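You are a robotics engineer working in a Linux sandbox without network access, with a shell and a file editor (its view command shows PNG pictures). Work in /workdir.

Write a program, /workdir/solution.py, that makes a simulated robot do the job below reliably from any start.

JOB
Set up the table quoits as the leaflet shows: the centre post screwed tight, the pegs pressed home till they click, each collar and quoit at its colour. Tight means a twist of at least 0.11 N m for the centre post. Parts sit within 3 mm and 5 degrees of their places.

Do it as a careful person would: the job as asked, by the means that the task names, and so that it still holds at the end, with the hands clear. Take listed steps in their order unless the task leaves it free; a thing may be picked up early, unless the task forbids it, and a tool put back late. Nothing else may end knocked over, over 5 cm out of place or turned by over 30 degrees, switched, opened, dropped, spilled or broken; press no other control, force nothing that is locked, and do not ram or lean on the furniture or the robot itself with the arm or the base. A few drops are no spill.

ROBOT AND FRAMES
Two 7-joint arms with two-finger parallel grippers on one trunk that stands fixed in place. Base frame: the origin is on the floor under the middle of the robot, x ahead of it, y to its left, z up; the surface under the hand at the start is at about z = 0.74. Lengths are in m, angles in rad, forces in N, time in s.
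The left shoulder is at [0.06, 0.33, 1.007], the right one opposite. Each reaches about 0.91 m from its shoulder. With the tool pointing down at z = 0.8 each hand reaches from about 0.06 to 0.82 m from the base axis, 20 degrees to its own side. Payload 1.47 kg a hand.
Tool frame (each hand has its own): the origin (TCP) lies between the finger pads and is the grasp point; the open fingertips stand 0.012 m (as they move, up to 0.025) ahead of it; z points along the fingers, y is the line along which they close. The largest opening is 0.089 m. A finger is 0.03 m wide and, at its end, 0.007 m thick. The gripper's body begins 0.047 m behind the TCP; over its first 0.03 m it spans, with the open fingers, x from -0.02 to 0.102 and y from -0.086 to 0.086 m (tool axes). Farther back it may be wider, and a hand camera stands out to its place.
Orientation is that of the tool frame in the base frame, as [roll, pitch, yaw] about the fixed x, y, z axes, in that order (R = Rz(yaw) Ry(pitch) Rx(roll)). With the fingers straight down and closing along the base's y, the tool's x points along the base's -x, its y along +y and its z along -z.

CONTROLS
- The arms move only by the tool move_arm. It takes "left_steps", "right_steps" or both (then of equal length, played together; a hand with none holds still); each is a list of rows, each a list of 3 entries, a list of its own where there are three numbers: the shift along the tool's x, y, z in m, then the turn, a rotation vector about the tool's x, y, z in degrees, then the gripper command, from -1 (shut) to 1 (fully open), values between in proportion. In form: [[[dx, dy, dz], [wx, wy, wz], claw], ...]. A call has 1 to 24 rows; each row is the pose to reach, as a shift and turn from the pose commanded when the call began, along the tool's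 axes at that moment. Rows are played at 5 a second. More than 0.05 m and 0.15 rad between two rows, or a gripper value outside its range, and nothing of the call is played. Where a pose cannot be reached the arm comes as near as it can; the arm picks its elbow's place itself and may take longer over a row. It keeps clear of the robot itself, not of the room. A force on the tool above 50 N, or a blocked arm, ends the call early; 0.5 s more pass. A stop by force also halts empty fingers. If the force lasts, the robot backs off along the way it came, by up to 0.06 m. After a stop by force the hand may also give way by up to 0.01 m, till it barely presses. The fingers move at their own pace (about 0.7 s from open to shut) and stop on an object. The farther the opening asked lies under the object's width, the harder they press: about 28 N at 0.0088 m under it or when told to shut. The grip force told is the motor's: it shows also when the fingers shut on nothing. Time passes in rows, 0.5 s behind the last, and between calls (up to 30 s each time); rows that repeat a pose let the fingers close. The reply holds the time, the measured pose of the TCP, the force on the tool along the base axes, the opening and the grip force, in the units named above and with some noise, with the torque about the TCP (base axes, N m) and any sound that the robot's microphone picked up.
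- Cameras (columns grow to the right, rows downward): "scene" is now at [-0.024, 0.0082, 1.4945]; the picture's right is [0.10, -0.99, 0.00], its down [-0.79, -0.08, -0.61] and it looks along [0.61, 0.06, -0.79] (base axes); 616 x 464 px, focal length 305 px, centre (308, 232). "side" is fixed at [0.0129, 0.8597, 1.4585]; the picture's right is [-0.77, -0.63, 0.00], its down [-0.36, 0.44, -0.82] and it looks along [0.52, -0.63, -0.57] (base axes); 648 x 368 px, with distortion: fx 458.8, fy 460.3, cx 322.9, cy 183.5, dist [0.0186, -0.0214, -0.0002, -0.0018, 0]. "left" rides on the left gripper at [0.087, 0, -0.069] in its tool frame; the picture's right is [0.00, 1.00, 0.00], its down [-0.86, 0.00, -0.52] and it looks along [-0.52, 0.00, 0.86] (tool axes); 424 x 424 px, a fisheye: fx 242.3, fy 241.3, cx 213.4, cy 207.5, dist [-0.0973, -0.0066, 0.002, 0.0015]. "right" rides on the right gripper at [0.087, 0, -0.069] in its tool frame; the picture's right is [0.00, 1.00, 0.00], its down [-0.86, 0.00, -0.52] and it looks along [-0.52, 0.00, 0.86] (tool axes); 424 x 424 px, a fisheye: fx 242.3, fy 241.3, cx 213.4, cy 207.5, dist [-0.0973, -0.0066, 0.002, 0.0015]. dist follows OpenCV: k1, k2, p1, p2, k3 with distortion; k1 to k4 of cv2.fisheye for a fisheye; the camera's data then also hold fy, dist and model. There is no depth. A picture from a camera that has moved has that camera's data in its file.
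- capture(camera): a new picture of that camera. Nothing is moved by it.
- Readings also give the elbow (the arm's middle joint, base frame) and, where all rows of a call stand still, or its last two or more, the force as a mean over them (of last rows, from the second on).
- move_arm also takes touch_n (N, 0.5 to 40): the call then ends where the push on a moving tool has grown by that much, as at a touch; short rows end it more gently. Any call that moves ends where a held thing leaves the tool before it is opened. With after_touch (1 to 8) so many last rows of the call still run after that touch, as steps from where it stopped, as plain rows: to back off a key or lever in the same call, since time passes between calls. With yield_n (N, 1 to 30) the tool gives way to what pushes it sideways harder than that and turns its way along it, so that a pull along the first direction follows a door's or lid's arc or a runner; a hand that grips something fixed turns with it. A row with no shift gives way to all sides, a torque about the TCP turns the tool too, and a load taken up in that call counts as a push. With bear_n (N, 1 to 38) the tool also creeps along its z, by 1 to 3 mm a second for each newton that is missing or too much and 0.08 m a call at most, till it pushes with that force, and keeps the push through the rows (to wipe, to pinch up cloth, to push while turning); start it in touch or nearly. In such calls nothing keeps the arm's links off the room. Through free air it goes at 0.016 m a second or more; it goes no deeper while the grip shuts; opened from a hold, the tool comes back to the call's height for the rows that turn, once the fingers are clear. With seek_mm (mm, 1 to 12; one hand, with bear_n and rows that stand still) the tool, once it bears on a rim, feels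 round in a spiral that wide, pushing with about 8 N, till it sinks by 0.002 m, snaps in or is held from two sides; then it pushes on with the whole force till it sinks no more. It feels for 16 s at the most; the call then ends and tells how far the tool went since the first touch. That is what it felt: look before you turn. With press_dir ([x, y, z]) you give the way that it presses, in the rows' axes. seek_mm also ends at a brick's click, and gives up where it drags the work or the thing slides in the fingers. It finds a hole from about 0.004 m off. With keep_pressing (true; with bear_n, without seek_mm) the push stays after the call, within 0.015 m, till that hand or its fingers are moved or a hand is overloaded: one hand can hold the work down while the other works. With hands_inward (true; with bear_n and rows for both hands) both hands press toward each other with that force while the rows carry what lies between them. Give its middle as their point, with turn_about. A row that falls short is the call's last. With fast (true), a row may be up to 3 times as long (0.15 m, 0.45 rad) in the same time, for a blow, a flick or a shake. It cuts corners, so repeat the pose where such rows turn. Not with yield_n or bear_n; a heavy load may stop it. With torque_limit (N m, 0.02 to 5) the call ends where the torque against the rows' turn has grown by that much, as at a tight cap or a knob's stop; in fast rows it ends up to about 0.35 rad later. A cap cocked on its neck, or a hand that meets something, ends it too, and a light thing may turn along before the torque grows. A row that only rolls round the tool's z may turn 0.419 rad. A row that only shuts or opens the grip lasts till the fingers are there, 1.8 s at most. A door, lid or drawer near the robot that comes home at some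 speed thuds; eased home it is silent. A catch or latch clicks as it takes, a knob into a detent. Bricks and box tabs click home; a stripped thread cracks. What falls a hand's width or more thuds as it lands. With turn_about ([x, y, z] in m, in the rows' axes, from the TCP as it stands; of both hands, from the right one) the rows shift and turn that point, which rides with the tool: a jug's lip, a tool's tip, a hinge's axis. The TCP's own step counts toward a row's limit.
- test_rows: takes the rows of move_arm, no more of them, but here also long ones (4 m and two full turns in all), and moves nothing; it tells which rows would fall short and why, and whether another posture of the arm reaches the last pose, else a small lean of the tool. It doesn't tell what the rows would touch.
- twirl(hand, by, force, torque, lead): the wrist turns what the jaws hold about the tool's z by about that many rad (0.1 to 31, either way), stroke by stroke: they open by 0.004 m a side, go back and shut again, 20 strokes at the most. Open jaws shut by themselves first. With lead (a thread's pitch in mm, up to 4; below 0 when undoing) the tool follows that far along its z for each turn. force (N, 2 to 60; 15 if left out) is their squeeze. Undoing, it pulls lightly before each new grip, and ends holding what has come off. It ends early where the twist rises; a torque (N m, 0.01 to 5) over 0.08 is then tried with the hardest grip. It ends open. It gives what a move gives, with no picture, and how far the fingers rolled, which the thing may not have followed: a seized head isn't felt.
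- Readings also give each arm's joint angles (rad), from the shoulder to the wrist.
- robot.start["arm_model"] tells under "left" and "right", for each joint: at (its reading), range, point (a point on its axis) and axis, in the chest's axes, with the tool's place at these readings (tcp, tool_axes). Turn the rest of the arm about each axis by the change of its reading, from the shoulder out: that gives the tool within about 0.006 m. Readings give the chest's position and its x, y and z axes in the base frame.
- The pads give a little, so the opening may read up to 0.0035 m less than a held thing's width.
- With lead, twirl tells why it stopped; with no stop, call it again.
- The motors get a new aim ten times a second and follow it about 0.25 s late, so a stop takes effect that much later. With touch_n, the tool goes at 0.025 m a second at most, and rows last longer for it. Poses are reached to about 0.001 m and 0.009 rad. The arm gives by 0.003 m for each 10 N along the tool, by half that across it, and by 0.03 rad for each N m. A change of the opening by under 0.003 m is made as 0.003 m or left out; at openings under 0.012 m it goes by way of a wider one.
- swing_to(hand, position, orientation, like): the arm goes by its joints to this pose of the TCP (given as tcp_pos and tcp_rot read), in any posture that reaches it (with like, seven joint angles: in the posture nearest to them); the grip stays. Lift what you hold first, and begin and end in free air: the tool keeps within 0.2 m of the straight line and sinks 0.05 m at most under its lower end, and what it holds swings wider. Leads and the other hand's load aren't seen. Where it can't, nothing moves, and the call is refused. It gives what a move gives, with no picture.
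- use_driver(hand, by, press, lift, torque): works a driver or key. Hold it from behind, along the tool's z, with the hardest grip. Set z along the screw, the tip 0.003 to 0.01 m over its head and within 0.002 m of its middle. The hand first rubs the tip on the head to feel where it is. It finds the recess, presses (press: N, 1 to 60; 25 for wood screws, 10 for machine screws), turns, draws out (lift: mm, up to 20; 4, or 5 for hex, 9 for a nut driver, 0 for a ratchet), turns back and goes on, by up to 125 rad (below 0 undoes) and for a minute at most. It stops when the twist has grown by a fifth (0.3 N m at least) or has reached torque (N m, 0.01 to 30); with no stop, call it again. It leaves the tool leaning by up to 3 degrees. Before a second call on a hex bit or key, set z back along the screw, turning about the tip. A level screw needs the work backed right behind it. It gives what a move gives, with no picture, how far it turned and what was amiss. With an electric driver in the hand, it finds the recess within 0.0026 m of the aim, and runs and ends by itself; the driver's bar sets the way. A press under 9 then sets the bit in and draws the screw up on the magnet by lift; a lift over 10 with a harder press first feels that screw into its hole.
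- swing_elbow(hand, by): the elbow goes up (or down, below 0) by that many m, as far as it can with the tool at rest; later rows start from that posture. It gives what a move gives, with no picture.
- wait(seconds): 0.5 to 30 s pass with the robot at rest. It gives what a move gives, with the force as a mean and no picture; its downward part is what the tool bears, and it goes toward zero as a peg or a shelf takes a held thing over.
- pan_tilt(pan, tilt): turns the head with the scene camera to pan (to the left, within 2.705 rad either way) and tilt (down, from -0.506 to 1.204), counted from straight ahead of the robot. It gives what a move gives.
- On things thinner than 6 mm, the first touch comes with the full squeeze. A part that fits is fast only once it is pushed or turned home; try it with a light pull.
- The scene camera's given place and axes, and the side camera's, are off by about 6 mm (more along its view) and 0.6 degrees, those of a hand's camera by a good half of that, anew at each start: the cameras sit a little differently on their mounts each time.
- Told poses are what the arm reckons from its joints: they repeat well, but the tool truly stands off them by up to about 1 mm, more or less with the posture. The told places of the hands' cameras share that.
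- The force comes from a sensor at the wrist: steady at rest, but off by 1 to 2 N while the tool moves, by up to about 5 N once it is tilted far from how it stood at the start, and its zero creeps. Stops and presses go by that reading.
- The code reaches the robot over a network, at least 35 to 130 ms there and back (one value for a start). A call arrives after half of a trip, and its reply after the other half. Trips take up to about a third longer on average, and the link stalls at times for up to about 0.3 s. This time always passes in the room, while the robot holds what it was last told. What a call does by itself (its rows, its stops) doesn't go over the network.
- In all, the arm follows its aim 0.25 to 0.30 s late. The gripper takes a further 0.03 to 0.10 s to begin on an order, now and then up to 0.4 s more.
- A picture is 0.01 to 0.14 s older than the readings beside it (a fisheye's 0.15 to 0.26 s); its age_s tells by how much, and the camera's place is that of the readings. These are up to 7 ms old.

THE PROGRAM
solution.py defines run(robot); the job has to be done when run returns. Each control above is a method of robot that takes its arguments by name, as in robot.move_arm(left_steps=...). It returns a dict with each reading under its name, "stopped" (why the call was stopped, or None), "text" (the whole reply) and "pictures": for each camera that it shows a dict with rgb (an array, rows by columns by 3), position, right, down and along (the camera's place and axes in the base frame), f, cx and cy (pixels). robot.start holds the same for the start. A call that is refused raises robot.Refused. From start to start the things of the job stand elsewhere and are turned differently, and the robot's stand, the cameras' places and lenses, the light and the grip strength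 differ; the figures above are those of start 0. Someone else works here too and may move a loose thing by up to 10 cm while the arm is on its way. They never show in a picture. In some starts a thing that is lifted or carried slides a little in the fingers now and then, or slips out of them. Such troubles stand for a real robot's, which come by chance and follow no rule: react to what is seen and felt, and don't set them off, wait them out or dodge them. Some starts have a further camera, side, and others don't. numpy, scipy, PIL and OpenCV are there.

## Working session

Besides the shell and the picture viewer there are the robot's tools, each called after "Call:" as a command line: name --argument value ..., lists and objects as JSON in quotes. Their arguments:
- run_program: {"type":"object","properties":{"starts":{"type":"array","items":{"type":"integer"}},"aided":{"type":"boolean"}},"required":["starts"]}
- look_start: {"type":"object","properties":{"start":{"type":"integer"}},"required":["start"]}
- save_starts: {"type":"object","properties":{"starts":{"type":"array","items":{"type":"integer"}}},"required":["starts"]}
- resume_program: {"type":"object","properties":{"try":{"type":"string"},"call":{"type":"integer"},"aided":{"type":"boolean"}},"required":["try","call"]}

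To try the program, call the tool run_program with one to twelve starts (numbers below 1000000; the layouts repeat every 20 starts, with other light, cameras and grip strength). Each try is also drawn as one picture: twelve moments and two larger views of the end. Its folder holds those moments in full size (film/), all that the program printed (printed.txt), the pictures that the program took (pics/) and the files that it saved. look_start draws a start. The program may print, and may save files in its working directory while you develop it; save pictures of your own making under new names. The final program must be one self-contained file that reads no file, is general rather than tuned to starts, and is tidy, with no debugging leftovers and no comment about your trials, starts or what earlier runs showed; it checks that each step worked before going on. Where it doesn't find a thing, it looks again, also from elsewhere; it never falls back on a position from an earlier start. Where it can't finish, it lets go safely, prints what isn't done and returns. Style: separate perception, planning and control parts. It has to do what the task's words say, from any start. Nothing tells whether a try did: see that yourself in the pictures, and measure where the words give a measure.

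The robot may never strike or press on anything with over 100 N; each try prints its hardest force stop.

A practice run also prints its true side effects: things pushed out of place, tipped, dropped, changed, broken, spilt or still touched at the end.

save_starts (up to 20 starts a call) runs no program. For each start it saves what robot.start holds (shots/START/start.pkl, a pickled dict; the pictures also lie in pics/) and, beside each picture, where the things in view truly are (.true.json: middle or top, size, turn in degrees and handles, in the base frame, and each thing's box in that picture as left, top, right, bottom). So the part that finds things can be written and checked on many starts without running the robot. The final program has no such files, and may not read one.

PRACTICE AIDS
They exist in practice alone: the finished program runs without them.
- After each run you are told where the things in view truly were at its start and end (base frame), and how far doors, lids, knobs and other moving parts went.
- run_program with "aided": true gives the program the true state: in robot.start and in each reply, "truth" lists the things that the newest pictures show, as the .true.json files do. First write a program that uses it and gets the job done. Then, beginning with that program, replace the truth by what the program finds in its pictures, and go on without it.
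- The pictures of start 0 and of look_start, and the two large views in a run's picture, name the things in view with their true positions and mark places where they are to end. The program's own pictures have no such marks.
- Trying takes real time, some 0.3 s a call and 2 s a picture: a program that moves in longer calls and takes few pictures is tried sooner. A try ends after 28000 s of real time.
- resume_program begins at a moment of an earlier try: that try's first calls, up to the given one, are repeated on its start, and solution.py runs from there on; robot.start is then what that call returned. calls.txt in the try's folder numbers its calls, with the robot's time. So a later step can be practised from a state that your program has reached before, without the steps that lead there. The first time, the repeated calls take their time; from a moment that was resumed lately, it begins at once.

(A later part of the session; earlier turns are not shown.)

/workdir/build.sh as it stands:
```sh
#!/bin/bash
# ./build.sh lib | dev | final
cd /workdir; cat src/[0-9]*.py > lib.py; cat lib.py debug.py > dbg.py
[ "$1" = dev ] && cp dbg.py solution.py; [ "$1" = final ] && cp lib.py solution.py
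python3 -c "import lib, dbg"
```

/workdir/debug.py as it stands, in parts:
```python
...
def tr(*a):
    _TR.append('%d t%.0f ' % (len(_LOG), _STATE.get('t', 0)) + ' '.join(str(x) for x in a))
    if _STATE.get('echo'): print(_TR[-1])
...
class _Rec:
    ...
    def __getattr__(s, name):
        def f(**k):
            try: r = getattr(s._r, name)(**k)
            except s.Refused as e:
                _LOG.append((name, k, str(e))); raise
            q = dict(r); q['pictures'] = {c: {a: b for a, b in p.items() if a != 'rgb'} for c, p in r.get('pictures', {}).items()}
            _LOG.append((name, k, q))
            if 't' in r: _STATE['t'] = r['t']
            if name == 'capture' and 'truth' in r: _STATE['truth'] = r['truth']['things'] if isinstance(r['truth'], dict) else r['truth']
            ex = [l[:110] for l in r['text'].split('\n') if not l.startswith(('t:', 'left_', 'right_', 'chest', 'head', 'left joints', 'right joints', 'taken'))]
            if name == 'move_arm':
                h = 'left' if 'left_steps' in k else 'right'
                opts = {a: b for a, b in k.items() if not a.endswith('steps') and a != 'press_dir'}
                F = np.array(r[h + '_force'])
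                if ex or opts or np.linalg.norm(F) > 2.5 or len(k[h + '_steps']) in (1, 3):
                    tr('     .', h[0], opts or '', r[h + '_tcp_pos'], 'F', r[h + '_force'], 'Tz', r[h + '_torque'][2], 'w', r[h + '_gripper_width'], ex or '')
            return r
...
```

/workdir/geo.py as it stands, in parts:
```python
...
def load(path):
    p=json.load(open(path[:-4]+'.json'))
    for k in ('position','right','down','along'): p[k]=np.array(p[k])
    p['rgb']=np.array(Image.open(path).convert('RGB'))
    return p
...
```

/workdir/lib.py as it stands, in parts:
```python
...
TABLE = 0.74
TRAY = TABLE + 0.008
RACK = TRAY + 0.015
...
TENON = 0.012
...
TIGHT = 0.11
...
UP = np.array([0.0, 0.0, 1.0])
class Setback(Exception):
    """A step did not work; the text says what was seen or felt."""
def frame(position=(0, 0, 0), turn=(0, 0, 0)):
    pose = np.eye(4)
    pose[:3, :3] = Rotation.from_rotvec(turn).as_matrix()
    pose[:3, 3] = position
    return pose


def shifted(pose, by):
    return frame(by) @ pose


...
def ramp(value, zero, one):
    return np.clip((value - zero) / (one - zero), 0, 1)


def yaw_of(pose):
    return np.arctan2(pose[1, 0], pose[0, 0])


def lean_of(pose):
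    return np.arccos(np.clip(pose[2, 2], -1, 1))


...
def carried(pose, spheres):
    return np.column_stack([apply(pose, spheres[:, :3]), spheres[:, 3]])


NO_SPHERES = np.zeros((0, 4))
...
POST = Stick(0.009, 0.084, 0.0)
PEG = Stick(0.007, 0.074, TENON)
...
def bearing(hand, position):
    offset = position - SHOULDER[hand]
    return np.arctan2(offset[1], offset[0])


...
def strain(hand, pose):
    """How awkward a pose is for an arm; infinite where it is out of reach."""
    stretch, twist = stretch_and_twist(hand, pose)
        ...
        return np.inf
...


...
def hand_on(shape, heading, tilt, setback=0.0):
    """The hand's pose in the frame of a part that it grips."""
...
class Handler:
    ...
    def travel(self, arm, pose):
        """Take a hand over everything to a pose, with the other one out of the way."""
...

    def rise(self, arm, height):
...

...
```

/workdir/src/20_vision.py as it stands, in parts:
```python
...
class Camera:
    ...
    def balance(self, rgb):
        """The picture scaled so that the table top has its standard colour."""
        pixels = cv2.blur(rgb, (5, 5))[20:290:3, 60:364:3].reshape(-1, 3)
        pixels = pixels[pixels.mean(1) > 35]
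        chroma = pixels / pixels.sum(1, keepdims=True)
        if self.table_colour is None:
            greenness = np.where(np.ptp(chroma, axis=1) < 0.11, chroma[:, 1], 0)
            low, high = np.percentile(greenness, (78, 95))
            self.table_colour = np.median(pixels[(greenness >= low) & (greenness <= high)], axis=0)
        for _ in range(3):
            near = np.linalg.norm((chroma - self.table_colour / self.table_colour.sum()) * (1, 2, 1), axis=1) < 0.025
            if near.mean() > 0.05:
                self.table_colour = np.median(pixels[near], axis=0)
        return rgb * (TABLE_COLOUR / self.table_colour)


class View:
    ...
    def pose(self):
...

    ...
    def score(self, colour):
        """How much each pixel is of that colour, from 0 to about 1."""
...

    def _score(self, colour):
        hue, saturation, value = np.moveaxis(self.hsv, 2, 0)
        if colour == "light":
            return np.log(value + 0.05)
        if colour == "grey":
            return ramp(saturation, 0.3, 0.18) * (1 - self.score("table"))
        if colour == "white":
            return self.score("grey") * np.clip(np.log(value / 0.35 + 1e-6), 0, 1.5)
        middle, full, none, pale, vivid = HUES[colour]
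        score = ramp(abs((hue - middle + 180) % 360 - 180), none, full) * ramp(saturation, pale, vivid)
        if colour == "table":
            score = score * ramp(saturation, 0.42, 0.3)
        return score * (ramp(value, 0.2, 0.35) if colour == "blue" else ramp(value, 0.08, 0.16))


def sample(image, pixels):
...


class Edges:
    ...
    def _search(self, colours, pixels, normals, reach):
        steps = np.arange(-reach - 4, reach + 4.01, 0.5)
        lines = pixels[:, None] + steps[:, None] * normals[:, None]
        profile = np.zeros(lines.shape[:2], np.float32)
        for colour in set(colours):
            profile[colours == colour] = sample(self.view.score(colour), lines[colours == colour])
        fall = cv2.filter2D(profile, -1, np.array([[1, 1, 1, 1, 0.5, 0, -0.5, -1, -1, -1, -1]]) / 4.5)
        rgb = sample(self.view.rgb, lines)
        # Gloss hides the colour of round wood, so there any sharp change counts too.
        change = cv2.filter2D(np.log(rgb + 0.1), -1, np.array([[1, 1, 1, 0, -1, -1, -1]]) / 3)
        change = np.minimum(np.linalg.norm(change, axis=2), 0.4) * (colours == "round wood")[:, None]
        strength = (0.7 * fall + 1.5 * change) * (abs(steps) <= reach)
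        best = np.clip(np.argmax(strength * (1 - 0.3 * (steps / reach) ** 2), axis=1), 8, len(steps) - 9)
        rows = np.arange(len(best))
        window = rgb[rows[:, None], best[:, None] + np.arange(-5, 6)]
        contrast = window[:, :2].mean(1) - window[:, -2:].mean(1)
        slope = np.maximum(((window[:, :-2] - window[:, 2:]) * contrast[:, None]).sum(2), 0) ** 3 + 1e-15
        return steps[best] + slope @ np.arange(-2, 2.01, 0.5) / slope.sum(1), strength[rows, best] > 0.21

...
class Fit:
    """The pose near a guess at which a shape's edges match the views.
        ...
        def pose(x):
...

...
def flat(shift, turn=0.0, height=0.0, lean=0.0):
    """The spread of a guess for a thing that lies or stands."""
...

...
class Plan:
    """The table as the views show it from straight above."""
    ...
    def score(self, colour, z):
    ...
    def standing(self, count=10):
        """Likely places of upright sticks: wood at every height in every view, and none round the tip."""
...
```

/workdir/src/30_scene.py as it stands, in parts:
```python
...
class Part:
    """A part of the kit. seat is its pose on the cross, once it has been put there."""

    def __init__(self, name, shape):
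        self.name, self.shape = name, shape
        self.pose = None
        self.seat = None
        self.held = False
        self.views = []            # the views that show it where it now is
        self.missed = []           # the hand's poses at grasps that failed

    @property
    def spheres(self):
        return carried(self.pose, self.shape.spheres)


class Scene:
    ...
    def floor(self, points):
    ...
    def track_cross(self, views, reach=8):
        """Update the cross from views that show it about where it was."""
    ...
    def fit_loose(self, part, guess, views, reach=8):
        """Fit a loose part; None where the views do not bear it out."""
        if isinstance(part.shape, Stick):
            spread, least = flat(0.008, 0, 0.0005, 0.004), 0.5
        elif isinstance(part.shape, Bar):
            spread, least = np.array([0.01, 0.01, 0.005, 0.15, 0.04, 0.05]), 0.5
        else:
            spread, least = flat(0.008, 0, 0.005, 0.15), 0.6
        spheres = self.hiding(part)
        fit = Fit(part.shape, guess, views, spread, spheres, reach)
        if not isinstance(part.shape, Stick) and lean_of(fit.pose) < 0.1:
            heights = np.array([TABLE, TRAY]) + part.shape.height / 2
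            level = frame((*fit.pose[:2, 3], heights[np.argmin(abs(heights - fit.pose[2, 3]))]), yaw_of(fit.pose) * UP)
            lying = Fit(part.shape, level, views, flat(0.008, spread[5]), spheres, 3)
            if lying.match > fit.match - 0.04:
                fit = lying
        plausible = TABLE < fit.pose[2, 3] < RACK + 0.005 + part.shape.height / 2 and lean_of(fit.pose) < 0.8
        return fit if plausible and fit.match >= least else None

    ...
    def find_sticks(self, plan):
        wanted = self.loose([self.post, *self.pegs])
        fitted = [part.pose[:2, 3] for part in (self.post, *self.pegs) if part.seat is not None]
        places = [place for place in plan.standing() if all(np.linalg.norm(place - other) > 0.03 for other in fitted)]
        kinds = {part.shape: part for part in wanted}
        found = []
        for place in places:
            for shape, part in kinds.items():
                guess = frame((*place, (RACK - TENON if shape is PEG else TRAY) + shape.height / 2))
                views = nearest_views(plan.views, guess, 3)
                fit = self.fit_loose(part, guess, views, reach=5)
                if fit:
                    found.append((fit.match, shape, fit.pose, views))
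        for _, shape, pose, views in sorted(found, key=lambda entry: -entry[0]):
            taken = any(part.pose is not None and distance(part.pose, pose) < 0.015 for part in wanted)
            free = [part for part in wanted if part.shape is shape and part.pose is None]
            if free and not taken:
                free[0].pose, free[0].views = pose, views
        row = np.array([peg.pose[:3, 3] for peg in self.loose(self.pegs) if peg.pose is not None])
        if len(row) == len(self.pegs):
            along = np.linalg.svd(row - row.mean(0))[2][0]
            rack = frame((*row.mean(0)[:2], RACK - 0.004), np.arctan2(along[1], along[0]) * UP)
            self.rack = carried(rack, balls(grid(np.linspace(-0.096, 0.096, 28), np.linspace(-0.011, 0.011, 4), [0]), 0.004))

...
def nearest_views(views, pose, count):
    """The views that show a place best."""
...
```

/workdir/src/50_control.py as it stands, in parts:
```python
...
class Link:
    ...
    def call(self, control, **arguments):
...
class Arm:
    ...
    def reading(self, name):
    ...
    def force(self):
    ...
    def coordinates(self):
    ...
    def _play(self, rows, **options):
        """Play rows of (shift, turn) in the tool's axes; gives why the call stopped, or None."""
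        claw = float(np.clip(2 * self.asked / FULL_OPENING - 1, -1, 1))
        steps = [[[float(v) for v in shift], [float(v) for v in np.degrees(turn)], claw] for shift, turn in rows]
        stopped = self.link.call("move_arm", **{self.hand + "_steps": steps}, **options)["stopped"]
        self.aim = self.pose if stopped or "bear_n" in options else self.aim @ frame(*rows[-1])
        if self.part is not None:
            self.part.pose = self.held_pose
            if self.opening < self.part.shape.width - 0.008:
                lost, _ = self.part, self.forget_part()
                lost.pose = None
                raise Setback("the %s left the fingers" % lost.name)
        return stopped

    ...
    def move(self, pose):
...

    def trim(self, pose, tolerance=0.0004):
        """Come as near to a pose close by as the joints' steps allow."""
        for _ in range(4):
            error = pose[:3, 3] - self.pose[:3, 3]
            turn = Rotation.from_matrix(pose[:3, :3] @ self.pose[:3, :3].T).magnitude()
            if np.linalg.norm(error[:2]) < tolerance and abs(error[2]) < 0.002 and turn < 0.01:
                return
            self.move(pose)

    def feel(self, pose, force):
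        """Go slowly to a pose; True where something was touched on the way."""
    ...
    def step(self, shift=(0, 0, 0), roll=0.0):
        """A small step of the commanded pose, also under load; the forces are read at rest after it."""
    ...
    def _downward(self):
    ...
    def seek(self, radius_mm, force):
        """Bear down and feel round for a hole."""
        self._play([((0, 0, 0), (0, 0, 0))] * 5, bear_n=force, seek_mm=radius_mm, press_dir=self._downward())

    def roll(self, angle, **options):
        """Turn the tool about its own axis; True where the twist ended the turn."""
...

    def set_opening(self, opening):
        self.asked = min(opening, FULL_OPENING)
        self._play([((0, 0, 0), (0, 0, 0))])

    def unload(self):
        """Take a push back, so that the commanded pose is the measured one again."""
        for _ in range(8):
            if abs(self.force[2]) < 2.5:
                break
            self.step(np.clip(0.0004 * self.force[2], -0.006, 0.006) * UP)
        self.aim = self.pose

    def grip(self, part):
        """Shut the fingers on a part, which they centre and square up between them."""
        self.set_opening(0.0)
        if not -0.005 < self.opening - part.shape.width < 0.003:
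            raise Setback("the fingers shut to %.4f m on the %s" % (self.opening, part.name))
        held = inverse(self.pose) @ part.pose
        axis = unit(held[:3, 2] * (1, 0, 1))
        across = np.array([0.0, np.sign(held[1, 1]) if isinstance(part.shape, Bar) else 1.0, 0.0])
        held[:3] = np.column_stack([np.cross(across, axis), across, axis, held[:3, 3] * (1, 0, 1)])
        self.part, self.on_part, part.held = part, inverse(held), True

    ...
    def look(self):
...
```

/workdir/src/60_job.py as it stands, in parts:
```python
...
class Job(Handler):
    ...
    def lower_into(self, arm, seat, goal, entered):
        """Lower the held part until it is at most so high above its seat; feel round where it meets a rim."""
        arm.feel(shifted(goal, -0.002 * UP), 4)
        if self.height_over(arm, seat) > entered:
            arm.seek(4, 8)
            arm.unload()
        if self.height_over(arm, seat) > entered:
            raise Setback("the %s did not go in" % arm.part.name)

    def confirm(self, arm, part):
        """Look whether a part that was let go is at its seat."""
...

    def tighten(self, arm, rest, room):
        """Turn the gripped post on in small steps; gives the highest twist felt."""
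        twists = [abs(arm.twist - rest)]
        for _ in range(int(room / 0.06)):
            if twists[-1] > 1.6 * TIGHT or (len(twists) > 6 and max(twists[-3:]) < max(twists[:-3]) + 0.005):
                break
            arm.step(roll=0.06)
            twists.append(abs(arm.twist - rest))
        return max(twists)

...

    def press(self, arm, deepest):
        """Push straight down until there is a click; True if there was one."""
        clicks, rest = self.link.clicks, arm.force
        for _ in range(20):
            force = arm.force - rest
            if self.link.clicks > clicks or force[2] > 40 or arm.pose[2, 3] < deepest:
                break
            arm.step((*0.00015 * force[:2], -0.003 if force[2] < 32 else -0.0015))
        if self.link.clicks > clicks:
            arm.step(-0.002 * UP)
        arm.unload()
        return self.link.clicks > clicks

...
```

View /workdir/pics/m2.png

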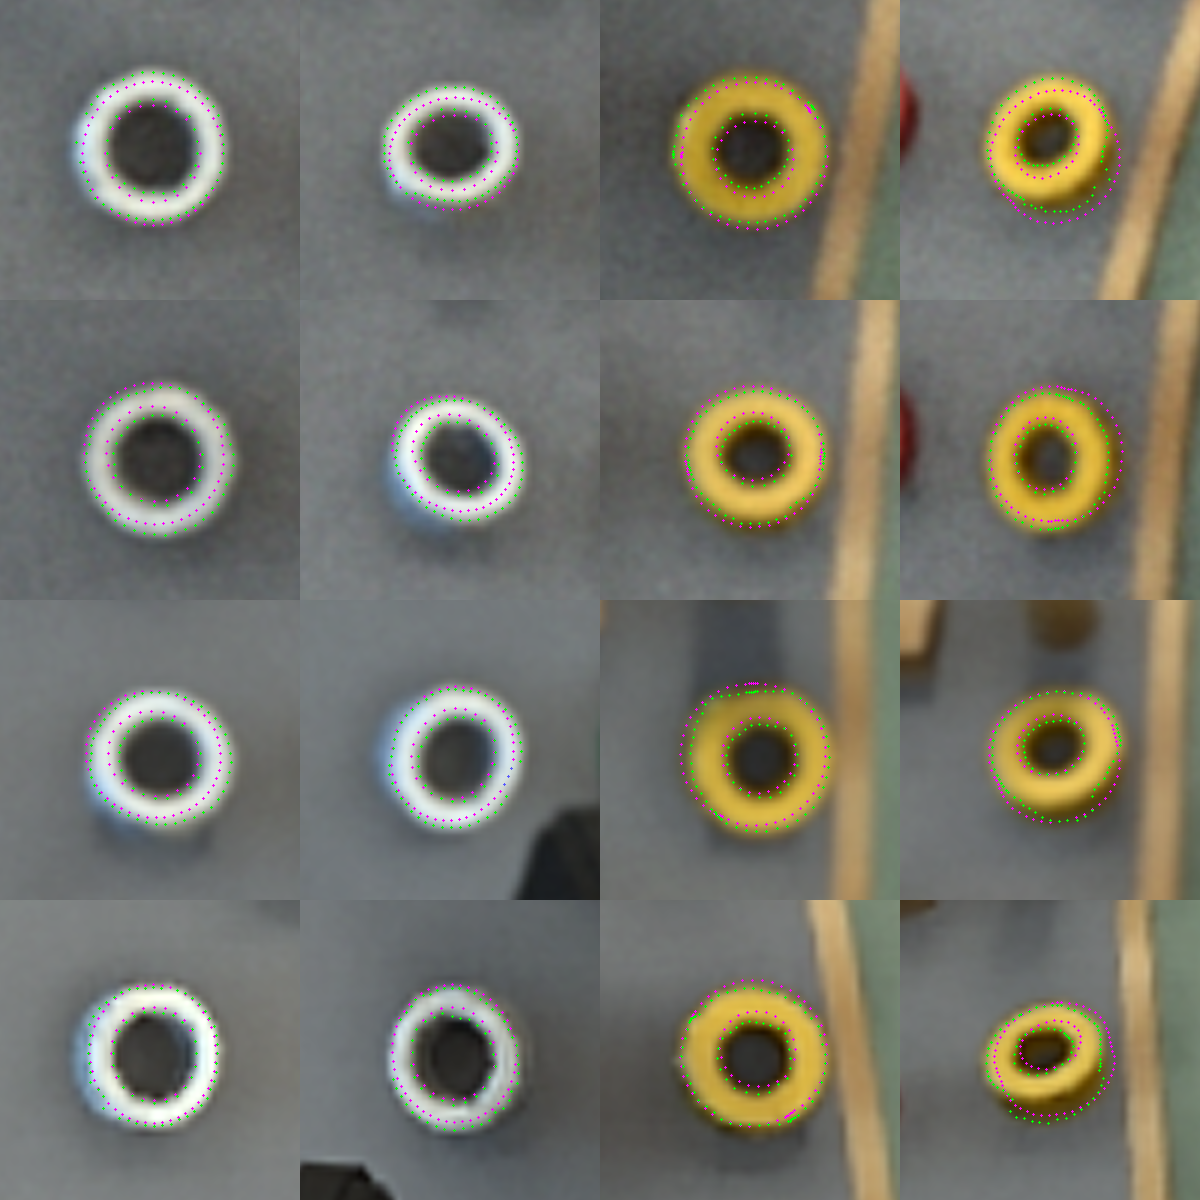

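```bash
cd /workdir && python3 - <<'E'
s=open('src/20_vision.py').read()
s=s.replace('''        if colour == "white":
            return self.score("grey") * np.clip(np.log(value / 0.35 + 1e-6), 0, 1.5)
''','''        if colour == "white":
            return self.score("grey") * ramp(value, 0.75, 1.1)
        if colour == "white edge":
            return self.score("grey") * np.clip(np.log(value / 0.35 + 1e-6), 0, 1.5)
''')
s=s.replace('''sample(self.view.score(colour), lines[colours == colour])''','''sample(self.view.score("white edge" if colour == "white" else colour), lines[colours == colour])''')
open('src/20_vision.py','w').write(s)
s=open('src/30_scene.py').read()
a=s.index("        if not isinstance(part.shape, Stick) and lean_of(fit.pose) < 0.1:"); b=s.index("        plausible =")
s=s[:a]+'''        if not isinstance(part.shape, Stick) and lean_of(fit.pose) < 0.2:
            # Most things lie level; clear of a tray's edge it takes strong evidence to think otherwise.
            floors = self.floor(carried(fit.pose, part.shape.spheres))
            even = np.ptp(floors) == 0
            height = min((TABLE, TRAY), key=lambda floor: abs(floor + part.shape.height / 2 - fit.pose[2, 3]))
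            level = frame((*fit.pose[:2, 3], (floors[0] if even else height) + part.shape.height / 2), yaw_of(fit.pose) * UP)
            lying = Fit(part.shape, level, views, flat(0.008, spread[5]), spheres, 4)
            if lying.match > fit.match - (0.15 if even else 0.04):
                fit = lying
'''+s[b:]
open('src/30_scene.py','w').write(s)
E
./build.sh lib; python3 ev.py; python3 - <<'E'
from dev import *
for n in ('013_29','013_25'):
    vs,T,_=pickle.load(open('cache/%s.pkl'%n,'rb'))
    for v in vs: v.scores={}
    P=Plan(vs); print([t['centre'] for t in T if 'p' in t['name'][:1] or 'post' in t['name']])
    for place in P.standing():
        o=[]
        for shape in (PEG,POST):
            guess = frame((*place, (RACK - TENON if shape is PEG else TRAY) + shape.height / 2))
            f=Fit(shape,guess,nearest_views(vs,guess,4),flat(0.008,0,0.0005,0.004),NO_SPHERES,5); o+=[f.pose[:2,3],round(f.match,2)]
        print(place,*o)
E
```

```text
013_21 True leaf [ 0.8335 -0.2341] 0.23 trays 0.141 10 9.2s []
013_22 True leaf [ 0.8155 -0.0658] 0.4 trays 0.142 10 9.6s ['blue collar [2.8 1.1 0.5] l0/0']
013_23 True leaf [ 0.8369 -0.0828] 0.38 trays 0.142 10 9.6s []
013_24 True leaf [ 0.7624 -0.0872] 0.37 trays 0.140 10 9.2s ['upper bar [ 4.8 -2.3  2. ] l0/9', 'green quoit [-2.6 -0.7 -3.7] l12/11']
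013_25 True leaf [ 0.822 -0.127] 0.33 trays 0.140 10 9.2s ['peg [-2.5 -0.7  0.6] l0/0', 'yellow collar [-0.9 -0.9  2.6] l6/0']
013_26 True leaf [ 0.8018 -0.0911] 0.37 trays 0.143 10 9.0s []
013_27 True leaf [ 0.8174 -0.1095] 0.35 trays 0.138 10 8.9s []
013_28 True leaf [ 0.7555 -0.1445] 0.32 trays 0.144 10 8.9s []
013_29 True leaf [ 0.8037 -0.1431] 0.32 trays 0.145 10 9.1s ['peg [-8.7 -5.3  0.1] l0/0']
013_30 True leaf [ 0.8766 -0.0826] 0.38 trays 0.145 10 8.9s ['peg [-2.5  0.2  0.7] l0/0']
[[0.646, 0.253, 0.79], [0.634, 0.457, 0.788], [0.637, 0.408, 0.788], [0.64, 0.358, 0.788]]
[0.6425 0.3075] [0.6422 0.3073] 0.83 [0.6421 0.3073] 0.74
[0.6425 0.355 ] [0.6395 0.3571] 0.83 [0.6396 0.3572] 0.73
[0.64  0.405] [0.6368 0.4068] 0.79 [0.6368 0.407 ] 0.68
[0.65 0.25] [0.645  0.2525] 0.77 [0.6453 0.2525] 0.98
[0.63   0.4525] [0.6258 0.45  ] 0.5 [0.627  0.4509] 0.51
[0.585 0.015] [0.5904 0.0111] 0.25 [0.5805 0.0176] 0.32
[0.435  0.2975] [0.4326 0.2924] 0.35 [0.433  0.2966] 0.2
[0.6225 0.39  ] [0.6264 0.3977] 0.52 [0.6233 0.3899] 0.44
[0.625 0.34 ] [0.6212 0.34  ] 0.41 [0.6272 0.346 ] 0.48
[0.4325 0.32  ] [0.434  0.3153] 0.26 [0.4368 0.3156] 0.16
[[0.698, 0.31, 0.79], [0.699, 0.515, 0.788], [0.699, 0.465, 0.788], [0.699, 0.415, 0.788]]
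[0.6975 0.365 ] [0.6964 0.3643] 0.84 [0.6961 0.3645] 0.74
[0.6975 0.4125] [0.6969 0.414 ] 0.87 [0.6965 0.4142] 0.74
[0.6975 0.4625] [0.697  0.4638] 0.85 [0.697  0.4637] 0.69
[0.6975 0.51  ] [0.6972 0.5134] 0.79 [0.6971 0.5134] 0.72
[0.7    0.3075] [0.696  0.3097] 0.81 [0.6963 0.3097] 0.96
[0.435 0.315] [0.4324 0.3148] 0.41 [0.4319 0.3156] 0.43
[0.435  0.4975] [0.4342 0.495 ] 0.34 [0.4318 0.4957] 0.29
[0.4825 0.4725] [0.4838 0.477 ] 0.21 [0.4834 0.4754] 0.24
[0.435 0.285] [0.4334 0.2803] 0.39 [0.4317 0.2835] 0.39
[0.68  0.495] [0.6838 0.4992] 0.4 [0.6812 0.498 ] 0.37
```

```bash
cd /workdir && python3 - <<'E'
s=open('src/30_scene.py').read()
s=s.replace('''                views = nearest_views(plan.views, guess, 3)
                fit = self.fit_loose(part, guess, views, reach=5)
                if fit:''','''                views = nearest_views(plan.views, guess, 4)
                fit = self.fit_loose(part, guess, views, reach=9)
                if fit and fit.match > 0.62:''')
open('src/30_scene.py','w').write(s)
s=open('src/50_control.py').read()
a=s.index('    def unload('); b=s.index('    def grip(')
s=s[:a]+'''    def bear(self, force):
        """Push down with about that force; with 0, take a push back."""
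        for _ in range(8):
            excess = self.force[2] - force
            if abs(excess) < 2:
                break
            self.step(np.clip(0.0005 * excess, -0.004, 0.008) * UP)

'''+s[b:]
s=s.replace('''if stopped or "bear_n" in options else''','''if stopped else''')
s=s.replace('''seek_mm=radius_mm, press_dir=self._downward())''','''seek_mm=radius_mm, press_dir=self._downward())
        self.aim = self.pose''')
s=s.replace("def trim(self, pose, tolerance=0.0004):","def trim(self, pose, tolerance=0.0005):").replace('''        for _ in range(4):
            error = pose''','''        for _ in range(3):
            error = pose''').replace("turn < 0.01:","turn < 0.012:")
open('src/50_control.py','w').write(s)
s=open('src/60_job.py').read()
s=s.replace('''            arm.seek(4, 8)
            arm.unload()
''','''            arm.seek(4, 8)
''').replace('''        arm.unload()
        return self.link''','''        arm.bear(0)
        return self.link''')
a=s.index('    def tighten('); b=s.index('    def press(')
s=s[:a]+'''    def tighten(self, arm, room):
        """Turn the gripped post on in small steps; gives the twist that it has borne."""
        twists = [0.0]
        for _ in range(int(room / 0.07)):
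            arm.step(roll=0.07)
            twists.append(arm.steady_twist())
            if twists[-1] > 1.6 * TIGHT or (len(twists) > 7 and max(twists[-4:]) < max(twists[:-4]) + 0.005):
                break
        return max(twists)

    def screw_post(self):
        """Turn the post stroke by stroke, bearing down on it so that the cross stays put."""
        scene, post = self.scene, self.scene.post
        arm = min(self.arms.values(), key=lambda arm: strain(arm.hand, post.pose @ hand_on(POST, 0.0, 0.0)))
        heading = bearing(arm.hand, post.pose[:3, 3]) + 2.3
        on_post = hand_on(POST, heading, 0.0)
        arm.asked = 0.04
        self.travel(arm, shifted(on_post, post.pose[:3, 3] + 0.05 * UP))
        if not scene.track_cross([arm.look()]):
            raise Setback("the cross is not where it was")
        start = shifted(on_post, post.pose[:3, 3])
        arm.move(shifted(start, 0.03 * UP))
        if arm.feel(start, 4):
            raise Setback("the fingers touched something above the centre post")
        for _ in range(12):
            arm.set_opening(0.0)
            if abs(arm.opening - POST.width) > 0.005:
                raise Setback("the fingers did not meet the centre post")
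            arm.bear(10)
            twist = 0.0
            if arm.roll(4.6, torque_limit=0.08):
                arm.bear(10)
                twist = self.tighten(arm, arm.coordinates[3] - heading + 5.0)
            arm.bear(0)
            arm.set_opening(0.034)
            if twist > 1.35 * TIGHT:
                self.rise(arm, 0.05)
                return self.confirm(arm, post)
            arm.roll(arm.coordinates[3] - heading)
            arm.move(start)
        raise Setback("the centre post does not get tight")

'''+s[b:]
open('src/60_job.py','w').write(s)
s=open('src/50_control.py').read()
s=s.replace('''    @property
    def twist(self):
        return self.reading("torque")[2]

''','')
s=s.replace('''    def set_opening(self''','''    def steady_twist(self):
        """The torque on the tool about the vertical, as the median of some readings at rest."""
        twists = [self.reading("torque")[2]]
        for _ in range(4):
            self.link.call("wait", seconds=0.5)
            twists.append(self.reading("torque")[2])
        return np.median(twists)

    def set_opening(self''')
open('src/50_control.py','w').write(s)
s=open('debug.py').read()
s=s.replace("            if name == 'move_arm':","            if name == 'wait': tr('     . wait', r['left_force'], r['left_torque'], r['right_force'], ex or '')\n            if name == 'move_arm':")
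open('debug.py','w').write(s)
E
./build.sh dev; python3 ev.py | cut -c1-8,60-
```

```text
013_21 T []
013_22 T['blue collar [2.8 1.1 0.5] l0/0']
013_23 T []
013_24 T ['upper bar [ 4.8 -2.3  2. ] l0/9', 'green quoit [-2.6 -0.7 -3.7] l12/11']
013_25 T'peg [-2.6 -0.7  0.7] l0/0', 'yellow collar [-0.9 -0.9  2.6] l6/0']
013_26 T []
013_27 T []
013_28 T []
013_29 T ['peg MISSING']
013_30 T ['centre post [-2.5  1.2  0.2] l0/0', 'peg [-2.8  0.3  0.4] l0/0']
```

Call:
run_program --starts '[23]' --aided true

```text
start 23: the program ran to its end; ended at 740 s after 444 calls; force stops 0; side effects: none; picture: runs/014_start23/film.png
truly, at the start (base frame, m): lower cross bar middle [0.655, 0.1, 0.757], turned -90.0 degrees; upper cross bar middle [0.531, 0.407, 0.758], turned -88.0 degrees; red collar middle [0.586, 0.36, 0.754], turned 30.0 degrees; red quoit middle [0.618, -0.368, 0.753], turned -52.0 degrees; blue collar middle [0.602, 0.592, 0.746], turned -9.0 degrees; blue quoit middle [0.475, -0.174, 0.753], turned -74.0 degrees; yellow collar middle [0.645, 0.297, 0.754], turned -61.0 degrees; yellow quoit middle [0.631, -0.228, 0.753], turned 54.0 degrees; green collar middle [0.616, 0.409, 0.754], turned -88.0 degrees; green quoit middle [0.535, -0.253, 0.753], turned -81.0 degrees; white collar middle [0.641, 0.459, 0.754], turned -121.0 degrees; white quoit middle [0.586, -0.145, 0.753], turned 8.0 degrees; centre post middle [0.704, 0.307, 0.79], turned -88.0 degrees; peg middle [0.697, 0.512, 0.788], turned -88.0 degrees; peg middle [0.699, 0.462, 0.788], turned -88.0 degrees; peg middle [0.701, 0.412, 0.788], turned -88.0 degrees
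truly, at the end (base frame, m): lower cross bar middle [0.653, 0.1, 0.757], turned -86.0 degrees; upper cross bar middle [0.653, 0.1, 0.75], turned 4.0 degrees; red collar middle [0.586, 0.361, 0.754], turned 30.0 degrees; red quoit middle [0.618, -0.368, 0.753], turned -52.0 degrees; blue collar middle [0.602, 0.592, 0.746], turned -9.0 degrees; blue quoit middle [0.475, -0.174, 0.753], turned -74.0 degrees; yellow collar middle [0.645, 0.297, 0.754], turned -61.0 degrees; yellow quoit middle [0.631, -0.228, 0.753], turned 54.0 degrees; green collar middle [0.615, 0.41, 0.754], turned -88.0 degrees; green quoit middle [0.535, -0.253, 0.753], turned -81.0 degrees; white collar middle [0.641, 0.459, 0.754], turned -121.0 degrees; white quoit middle [0.586, -0.145, 0.753], turned 8.0 degrees; centre post middle [0.653, 0.1, 0.802], turned -114.0 degrees; peg middle [0.697, 0.512, 0.788], turned -88.0 degrees; peg middle [0.689, 0.391, 0.77], turned -179.0 degrees; peg middle [0.743, 0.107, 0.785], turned -174.0 degrees
Setback: the peg left the fingers.
Setback: the left arm fell short by 0.020 m.
Setback: the left arm fell short by 0.021 m.
Setback: the left arm fell short by 0.018 m.
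Setback: the left arm fell short by 0.020 m.
Setback: the left arm fell short by 0.018 m.
Traceback (most recent call last):
  File "solution.py", line 1673, in run
    try: _run(_Rec(robot))
         ~~~~^^^^^^^^^^^^^
  File "solution.py", line 1601, in run
    Job(robot).work()
    ~~~~~~~~~~~~~~~^^
  File "solution.py", line 1592, in work
    self.persist(lambda: self.insert_peg(colour), scene.pegs)
    ~~~~~~~~~~~~^^^^^^^^^^^^^^^^^^^^^^^^^^^^^^^^^^^^^^^^^^^^^
  File "solution.py", line 1583, in persist
    raise Setback("it failed %d times" % ATTEMPTS)
<run_path>.Setback: it failed 6 times

calls 444 t 740.4 cpu 59
```

```bash
cd /workdir && wc -l src/*.py && cat src/00_head.py src/10_shapes.py
```

```text
  136 src/00_head.py
  150 src/10_shapes.py
  306 src/20_vision.py
  198 src/30_scene.py
  241 src/40_plan.py
  182 src/50_control.py
  186 src/55_skills.py
  202 src/60_job.py
 1601 total
"""Set up the table quoits: cross, centre post, pegs, collars, quoits.

The file has four parts: perception (pictures to poses), planning (poses to
grips and routes), control (grips and routes to robot calls) and the job.
Poses are 4 x 4 matrices in the base frame; units are m, rad and N.
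"""
import itertools

import cv2
import numpy as np
from scipy.spatial.transform import Rotation

# ----------------------------------------------------------------------------
# The kit, the leaflet and the robot
# ----------------------------------------------------------------------------

TABLE = 0.74
TRAY = TABLE + 0.008
RACK = TRAY + 0.015
DECK = TABLE + 0.02                # top face of the cross
STUD_TOP = DECK + 0.014
TENON = 0.012
HOLE_PITCH = 0.09
THREAD_PITCH = 0.001
TIGHT = 0.11

# The leaflet's view from above, in the frame of the cross: x to green, y to red.
SEATS = {"green": (HOLE_PITCH, 0.0), "red": (0.0, HOLE_PITCH), "blue": (0.0, -HOLE_PITCH),
         "yellow": (-HOLE_PITCH, 0.0), "white": (0.0, 0.0)}

HANDS = ("left", "right")
SHOULDER = {"left": np.array([0.06, 0.33, 1.007]), "right": np.array([0.06, -0.33, 1.007])}
FULL_OPENING = 0.0888
CAMERA_AT = np.array([0.087, 0.0, -0.069])
CAMERA_ALONG = np.array([-0.517, 0.0, 0.856])
CAMERA_TILT = 0.543                # at this tilt of the tool its camera looks straight down
UP = np.array([0.0, 0.0, 1.0])


class Setback(Exception):
    """A step did not work; the text says what was seen or felt."""


def frame(position=(0, 0, 0), turn=(0, 0, 0)):
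    pose = np.eye(4)
    pose[:3, :3] = Rotation.from_rotvec(turn).as_matrix()
    pose[:3, 3] = position
    return pose


def shifted(pose, by):
    return frame(by) @ pose


def apply(pose, points):
    return np.asarray(points) @ pose[:3, :3].T + pose[:3, 3]


def inverse(pose):
    return np.linalg.inv(pose)


def unit(vectors):
    return vectors / (np.linalg.norm(vectors, axis=-1, keepdims=True) + 1e-12)


def wrap(angle):
    return (angle + np.pi) % (2 * np.pi) - np.pi


def ramp(value, zero, one):
    return np.clip((value - zero) / (one - zero), 0, 1)


def yaw_of(pose):
    return np.arctan2(pose[1, 0], pose[0, 0])


def lean_of(pose):
    return np.arccos(np.clip(pose[2, 2], -1, 1))


def turn_between(a, b):
    """The shortest rotation vector that takes the direction a to b."""
    axis = np.cross(a, b)
    return unit(axis) * np.arctan2(np.linalg.norm(axis), np.dot(a, b))


def distance(a, b):
    return np.linalg.norm(a[:3, 3] - b[:3, 3])


def circle(radius, z=0.0, count=24):
    angle = np.linspace(0, 2 * np.pi, count, endpoint=False)
    return np.column_stack([radius * np.cos(angle), radius * np.sin(angle), np.full(count, z)])


def grid(*axes):
    return np.array(list(itertools.product(*axes)), float)


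def balls(centres, radius):
    return np.column_stack([centres, np.full(len(centres), radius)])


def carried(pose, spheres):
    return np.column_stack([apply(pose, spheres[:, :3]), spheres[:, 3]])


NO_SPHERES = np.zeros((0, 4))


def fingertip(opening):
    """How far the fingertips stand ahead of the TCP; they swing on 55 mm links."""
    return np.sqrt(0.055 ** 2 - (opening / 2 - 0.0095) ** 2) - 0.0303


def hand_boxes(opening):
    """The hand as boxes (lowest corner, highest corner) in the tool frame; the camera is last."""
    half, tip = opening / 2, fingertip(opening)
    finger = [(0.015, half, half + 0.007, tip - 0.011, tip),
              (0.015, half, half + 0.013, tip - 0.040, tip - 0.010),
              (0.018, half, half + 0.022, tip - 0.056, tip - 0.036),
              (0.016, min(half, 0.014), half + 0.015, -0.05, min(tip - 0.045, -0.03)),
              (0.008, half + 0.01, half + 0.035, tip - 0.066, tip - 0.044),
              (0.008, half + 0.02, min(half + 0.05, 0.086), tip - 0.095, tip - 0.058)]
    boxes = [[(-x, min(side * y0, side * y1), z0), (x, max(side * y0, side * y1), z1)]
             for x, y0, y1, z0, z1 in finger for side in (1, -1)]
    boxes += [[(-0.024, -0.05, -0.10), (0.033, 0.05, -0.047)],
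              [(-0.038, -0.05, -0.19), (0.038, 0.05, -0.10)],
              [(-0.056, -0.018, -0.124), (-0.024, 0.018, -0.081)],
              [(-0.07, -0.06, -0.30), (0.05, 0.06, -0.17)],
              [(0.036, -0.008, -0.13), (0.09, 0.008, -0.088)],
              [(0.078, -0.015, -0.102), (0.113, 0.015, -0.066)]]
    return np.array(boxes)


# ----------------------------------------------------------------------------
# Perception: the shapes of the parts
# ----------------------------------------------------------------------------
# A shape gives the edges that an eye at some place sees of it, as a list of
# (colour on the inner side, points, tangents, outward directions); spheres that
# fill it; and a stencil of (colour, weight, points) to find it by from above.

def outline(vertices, eye, spacing):
    """Points, tangents and outward directions on the outline of a convex solid."""
    axis = unit(np.clip(eye, vertices.min(0), vertices.max(0)) - eye)
    across = unit(np.cross(axis, (0.31, 0.57, 0.76)))
    rays = vertices - eye
    flat = rays @ np.column_stack([across, np.cross(axis, across)]) / np.maximum(rays @ axis, 1e-6)[:, None]
    corners = vertices[cv2.convexHull(flat.astype(np.float32), returnPoints=False).ravel()]
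    sides = np.roll(corners, -1, axis=0) - corners
    ends = np.cumsum(np.linalg.norm(sides, axis=1))
    along = np.arange(spacing / 2, ends[-1], spacing)
    which = np.searchsorted(ends, along)
    tangents = unit(sides[which])
    points = corners[which] + sides[which] - tangents * (ends[which] - along)[:, None]
    return points, tangents, points - vertices.mean(0)


def rim(colour, radius, centre, outward, count):
    spokes = circle(1.0, count=count)
    return colour, centre + radius * spokes, np.cross(UP, spokes), outward * spokes


def chosen(colour, edge, keep):
    return (colour, *(values[keep] for values in edge))


class Bar:
    """A cross bar about its middle, with the first colour at its +x end."""
    half = np.array([0.128, 0.018, 0.01])
    paint_from = 0.106
    width = 0.036
    height = 0.02
    yaws = np.radians(np.arange(0, 360, 4))

    def __init__(self, front, back, holes):
        self.ends = ((front, 1), (back, -1))
        self.holes = holes
        self.spheres = balls(grid(np.linspace(-0.124, 0.124, 36), np.linspace(-0.014, 0.014, 5), [0.006]), 0.004)
        along = np.r_[-0.1:-0.025:0.008, 0.028:0.101:0.008]
        self.stencil = [("wood", 0.5, grid(along, (-0.012, 0, 0.012))),
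                        ("wood", -0.4, grid(along, (-0.032, 0.032)))]
        self.stencil += [(colour, 0.25, grid(side * np.array([0.111, 0.117, 0.123]), (-0.012, 0, 0.012)))
                         for colour, side in self.ends]

    def edges(self, eye):
        edge = outline(grid(*zip(-self.half, self.half)), eye, 0.003)
        x = edge[0][:, 0]
        found = [chosen("wood", edge, (abs(x) > 0.026) & (abs(x) < self.paint_from - 0.004))]
        for colour, side in self.ends:
            found.append(chosen(colour, edge, side * x > self.paint_from + 0.003))
            line = grid([side * self.paint_from], np.linspace(-0.014, 0.014, 8), [self.half[2]])
            found.append((colour, line, np.tile((0, 1.0, 0), (8, 1)), np.tile((-side, 0, 0.0), (8, 1))))
        return found + [rim("light", radius, (x, 0, self.half[2]), -1, 16) for x, radius in self.holes]


class Cross:
    """Both bars joined, in the frame of the upper one."""
    height = Bar.height
    yaws = Bar.yaws
    lower_in_upper = frame(turn=(0, 0, -np.pi / 2))

    def __init__(self, lower, upper):
        self.bars = [(lower, self.lower_in_upper)] + ([(upper, np.eye(4))] if upper else [])
        self.spheres = np.vstack([carried(pose, bar.spheres) for bar, pose in self.bars])
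        self.stencil = [(colour, weight / len(self.bars), points @ pose[:2, :2].T)
                        for bar, pose in self.bars for colour, weight, points in bar.stencil]

    def edges(self, eye):
        return [(colour, apply(pose, points), tangents @ pose[:3, :3].T, outward @ pose[:3, :3].T)
                for bar, pose in self.bars for colour, points, tangents, outward in bar.edges(apply(inverse(pose), eye))]


class Stick:
    """A peg or the post about its middle, with its tapered end at +z."""

    def __init__(self, radius, height, tenon):
        self.width, self.height, self.tenon = 2 * radius, height, tenon
        top, foot = height / 2, -height / 2
        self.shaft = np.vstack([circle(radius, foot + tenon), circle(radius, top - 0.009),
                                circle(radius - 0.001, top - 0.004), circle(radius - 0.0035, top)])
        self.tip = np.vstack([circle(0.0038, foot), circle(0.0048, foot + 0.0015), circle(0.0048, foot + tenon)])
        self.spheres = balls(grid([0], [0], np.linspace(foot + radius, top - radius, 12)), radius)

    def edges(self, eye):
        shaft = outline(self.shaft, eye, 0.0015)
        if not self.tenon:
            return [("round wood", *shaft)]
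        shoulder = self.tenon - self.height / 2
        tip = outline(self.tip, eye, 0.001)
        to_shoulder = (shoulder - eye[2]) / (tip[0][:, 2:] - eye[2] + 1e-9)
        clear = np.linalg.norm((eye + to_shoulder * (tip[0] - eye))[:, :2], axis=1) > self.width / 2 + 0.001
        return [chosen("round wood", shaft, shaft[0][:, 2] > shoulder + 0.001),
                chosen("round wood", tip, clear & (tip[0][:, 2] < shoulder - 0.001))]


class Collar:
    width = 0.0285
    height = 0.013
    yaws = (0.0,)

    def __init__(self, colour):
        self.colour = colour
        self.bore = 0.0095 if colour == "white" else 0.0076
        outer, top = self.width / 2, self.height / 2
        self.body = np.vstack([circle(radius, side * z, 36) for side in (1, -1)
                               for radius, z in ((outer, top - 0.0015), (outer - 0.0012, top))])
        self.spheres = balls(np.vstack([circle(0.0105, z, 12) for z in (-0.0025, 0.0025)]), 0.004)
        self.stencil = [(colour, 1.0, circle(0.0115)[:, :2]), (colour, -1.0, circle(0.023)[:, :2])]

    def edges(self, eye):
        top = np.array([0, 0, np.sign(eye[2]) * (self.height / 2 - 0.0005)])
        bore = rim("light", self.bore, top, -1, 24)
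        if self.colour == "white":
            return [rim("white", self.width / 2 - 0.0002, top, 1, 48), bore]
        return [(self.colour, *outline(self.body, eye, 0.002)), bore]


class Quoit:
    radius = 0.024
    rope = 0.0053
    width = 2 * (radius + rope)
    height = 0.011
    yaws = (0.0,)

    def __init__(self, colour):
        self.colour = colour
        self.spheres = balls(circle(self.radius, count=24), self.height / 2)
        self.stencil = [(colour, 1.0, circle(self.radius, count=48)[:, :2]),
                        (colour, -0.5, circle(0.012)[:, :2]), (colour, -0.5, circle(0.037, count=48)[:, :2])]

    def edges(self, eye):
        core = circle(self.radius, count=60)
        tangents = unit(np.cross(UP, core))
        sideways = unit(np.cross(tangents, core - eye))
        return [(self.colour, core + side * self.rope * sideways, tangents, side * sideways) for side in (1, -1)]


PEG_HOLES = [(HOLE_PITCH, 0.005), (-HOLE_PITCH, 0.005)]
LOWER_BAR = Bar("blue", "red", PEG_HOLES)
UPPER_BAR = Bar("green", "yellow", PEG_HOLES + [(0.0, 0.0036)])
POST = Stick(0.009, 0.084, 0.0)
PEG = Stick(0.007, 0.074, TENON)
```

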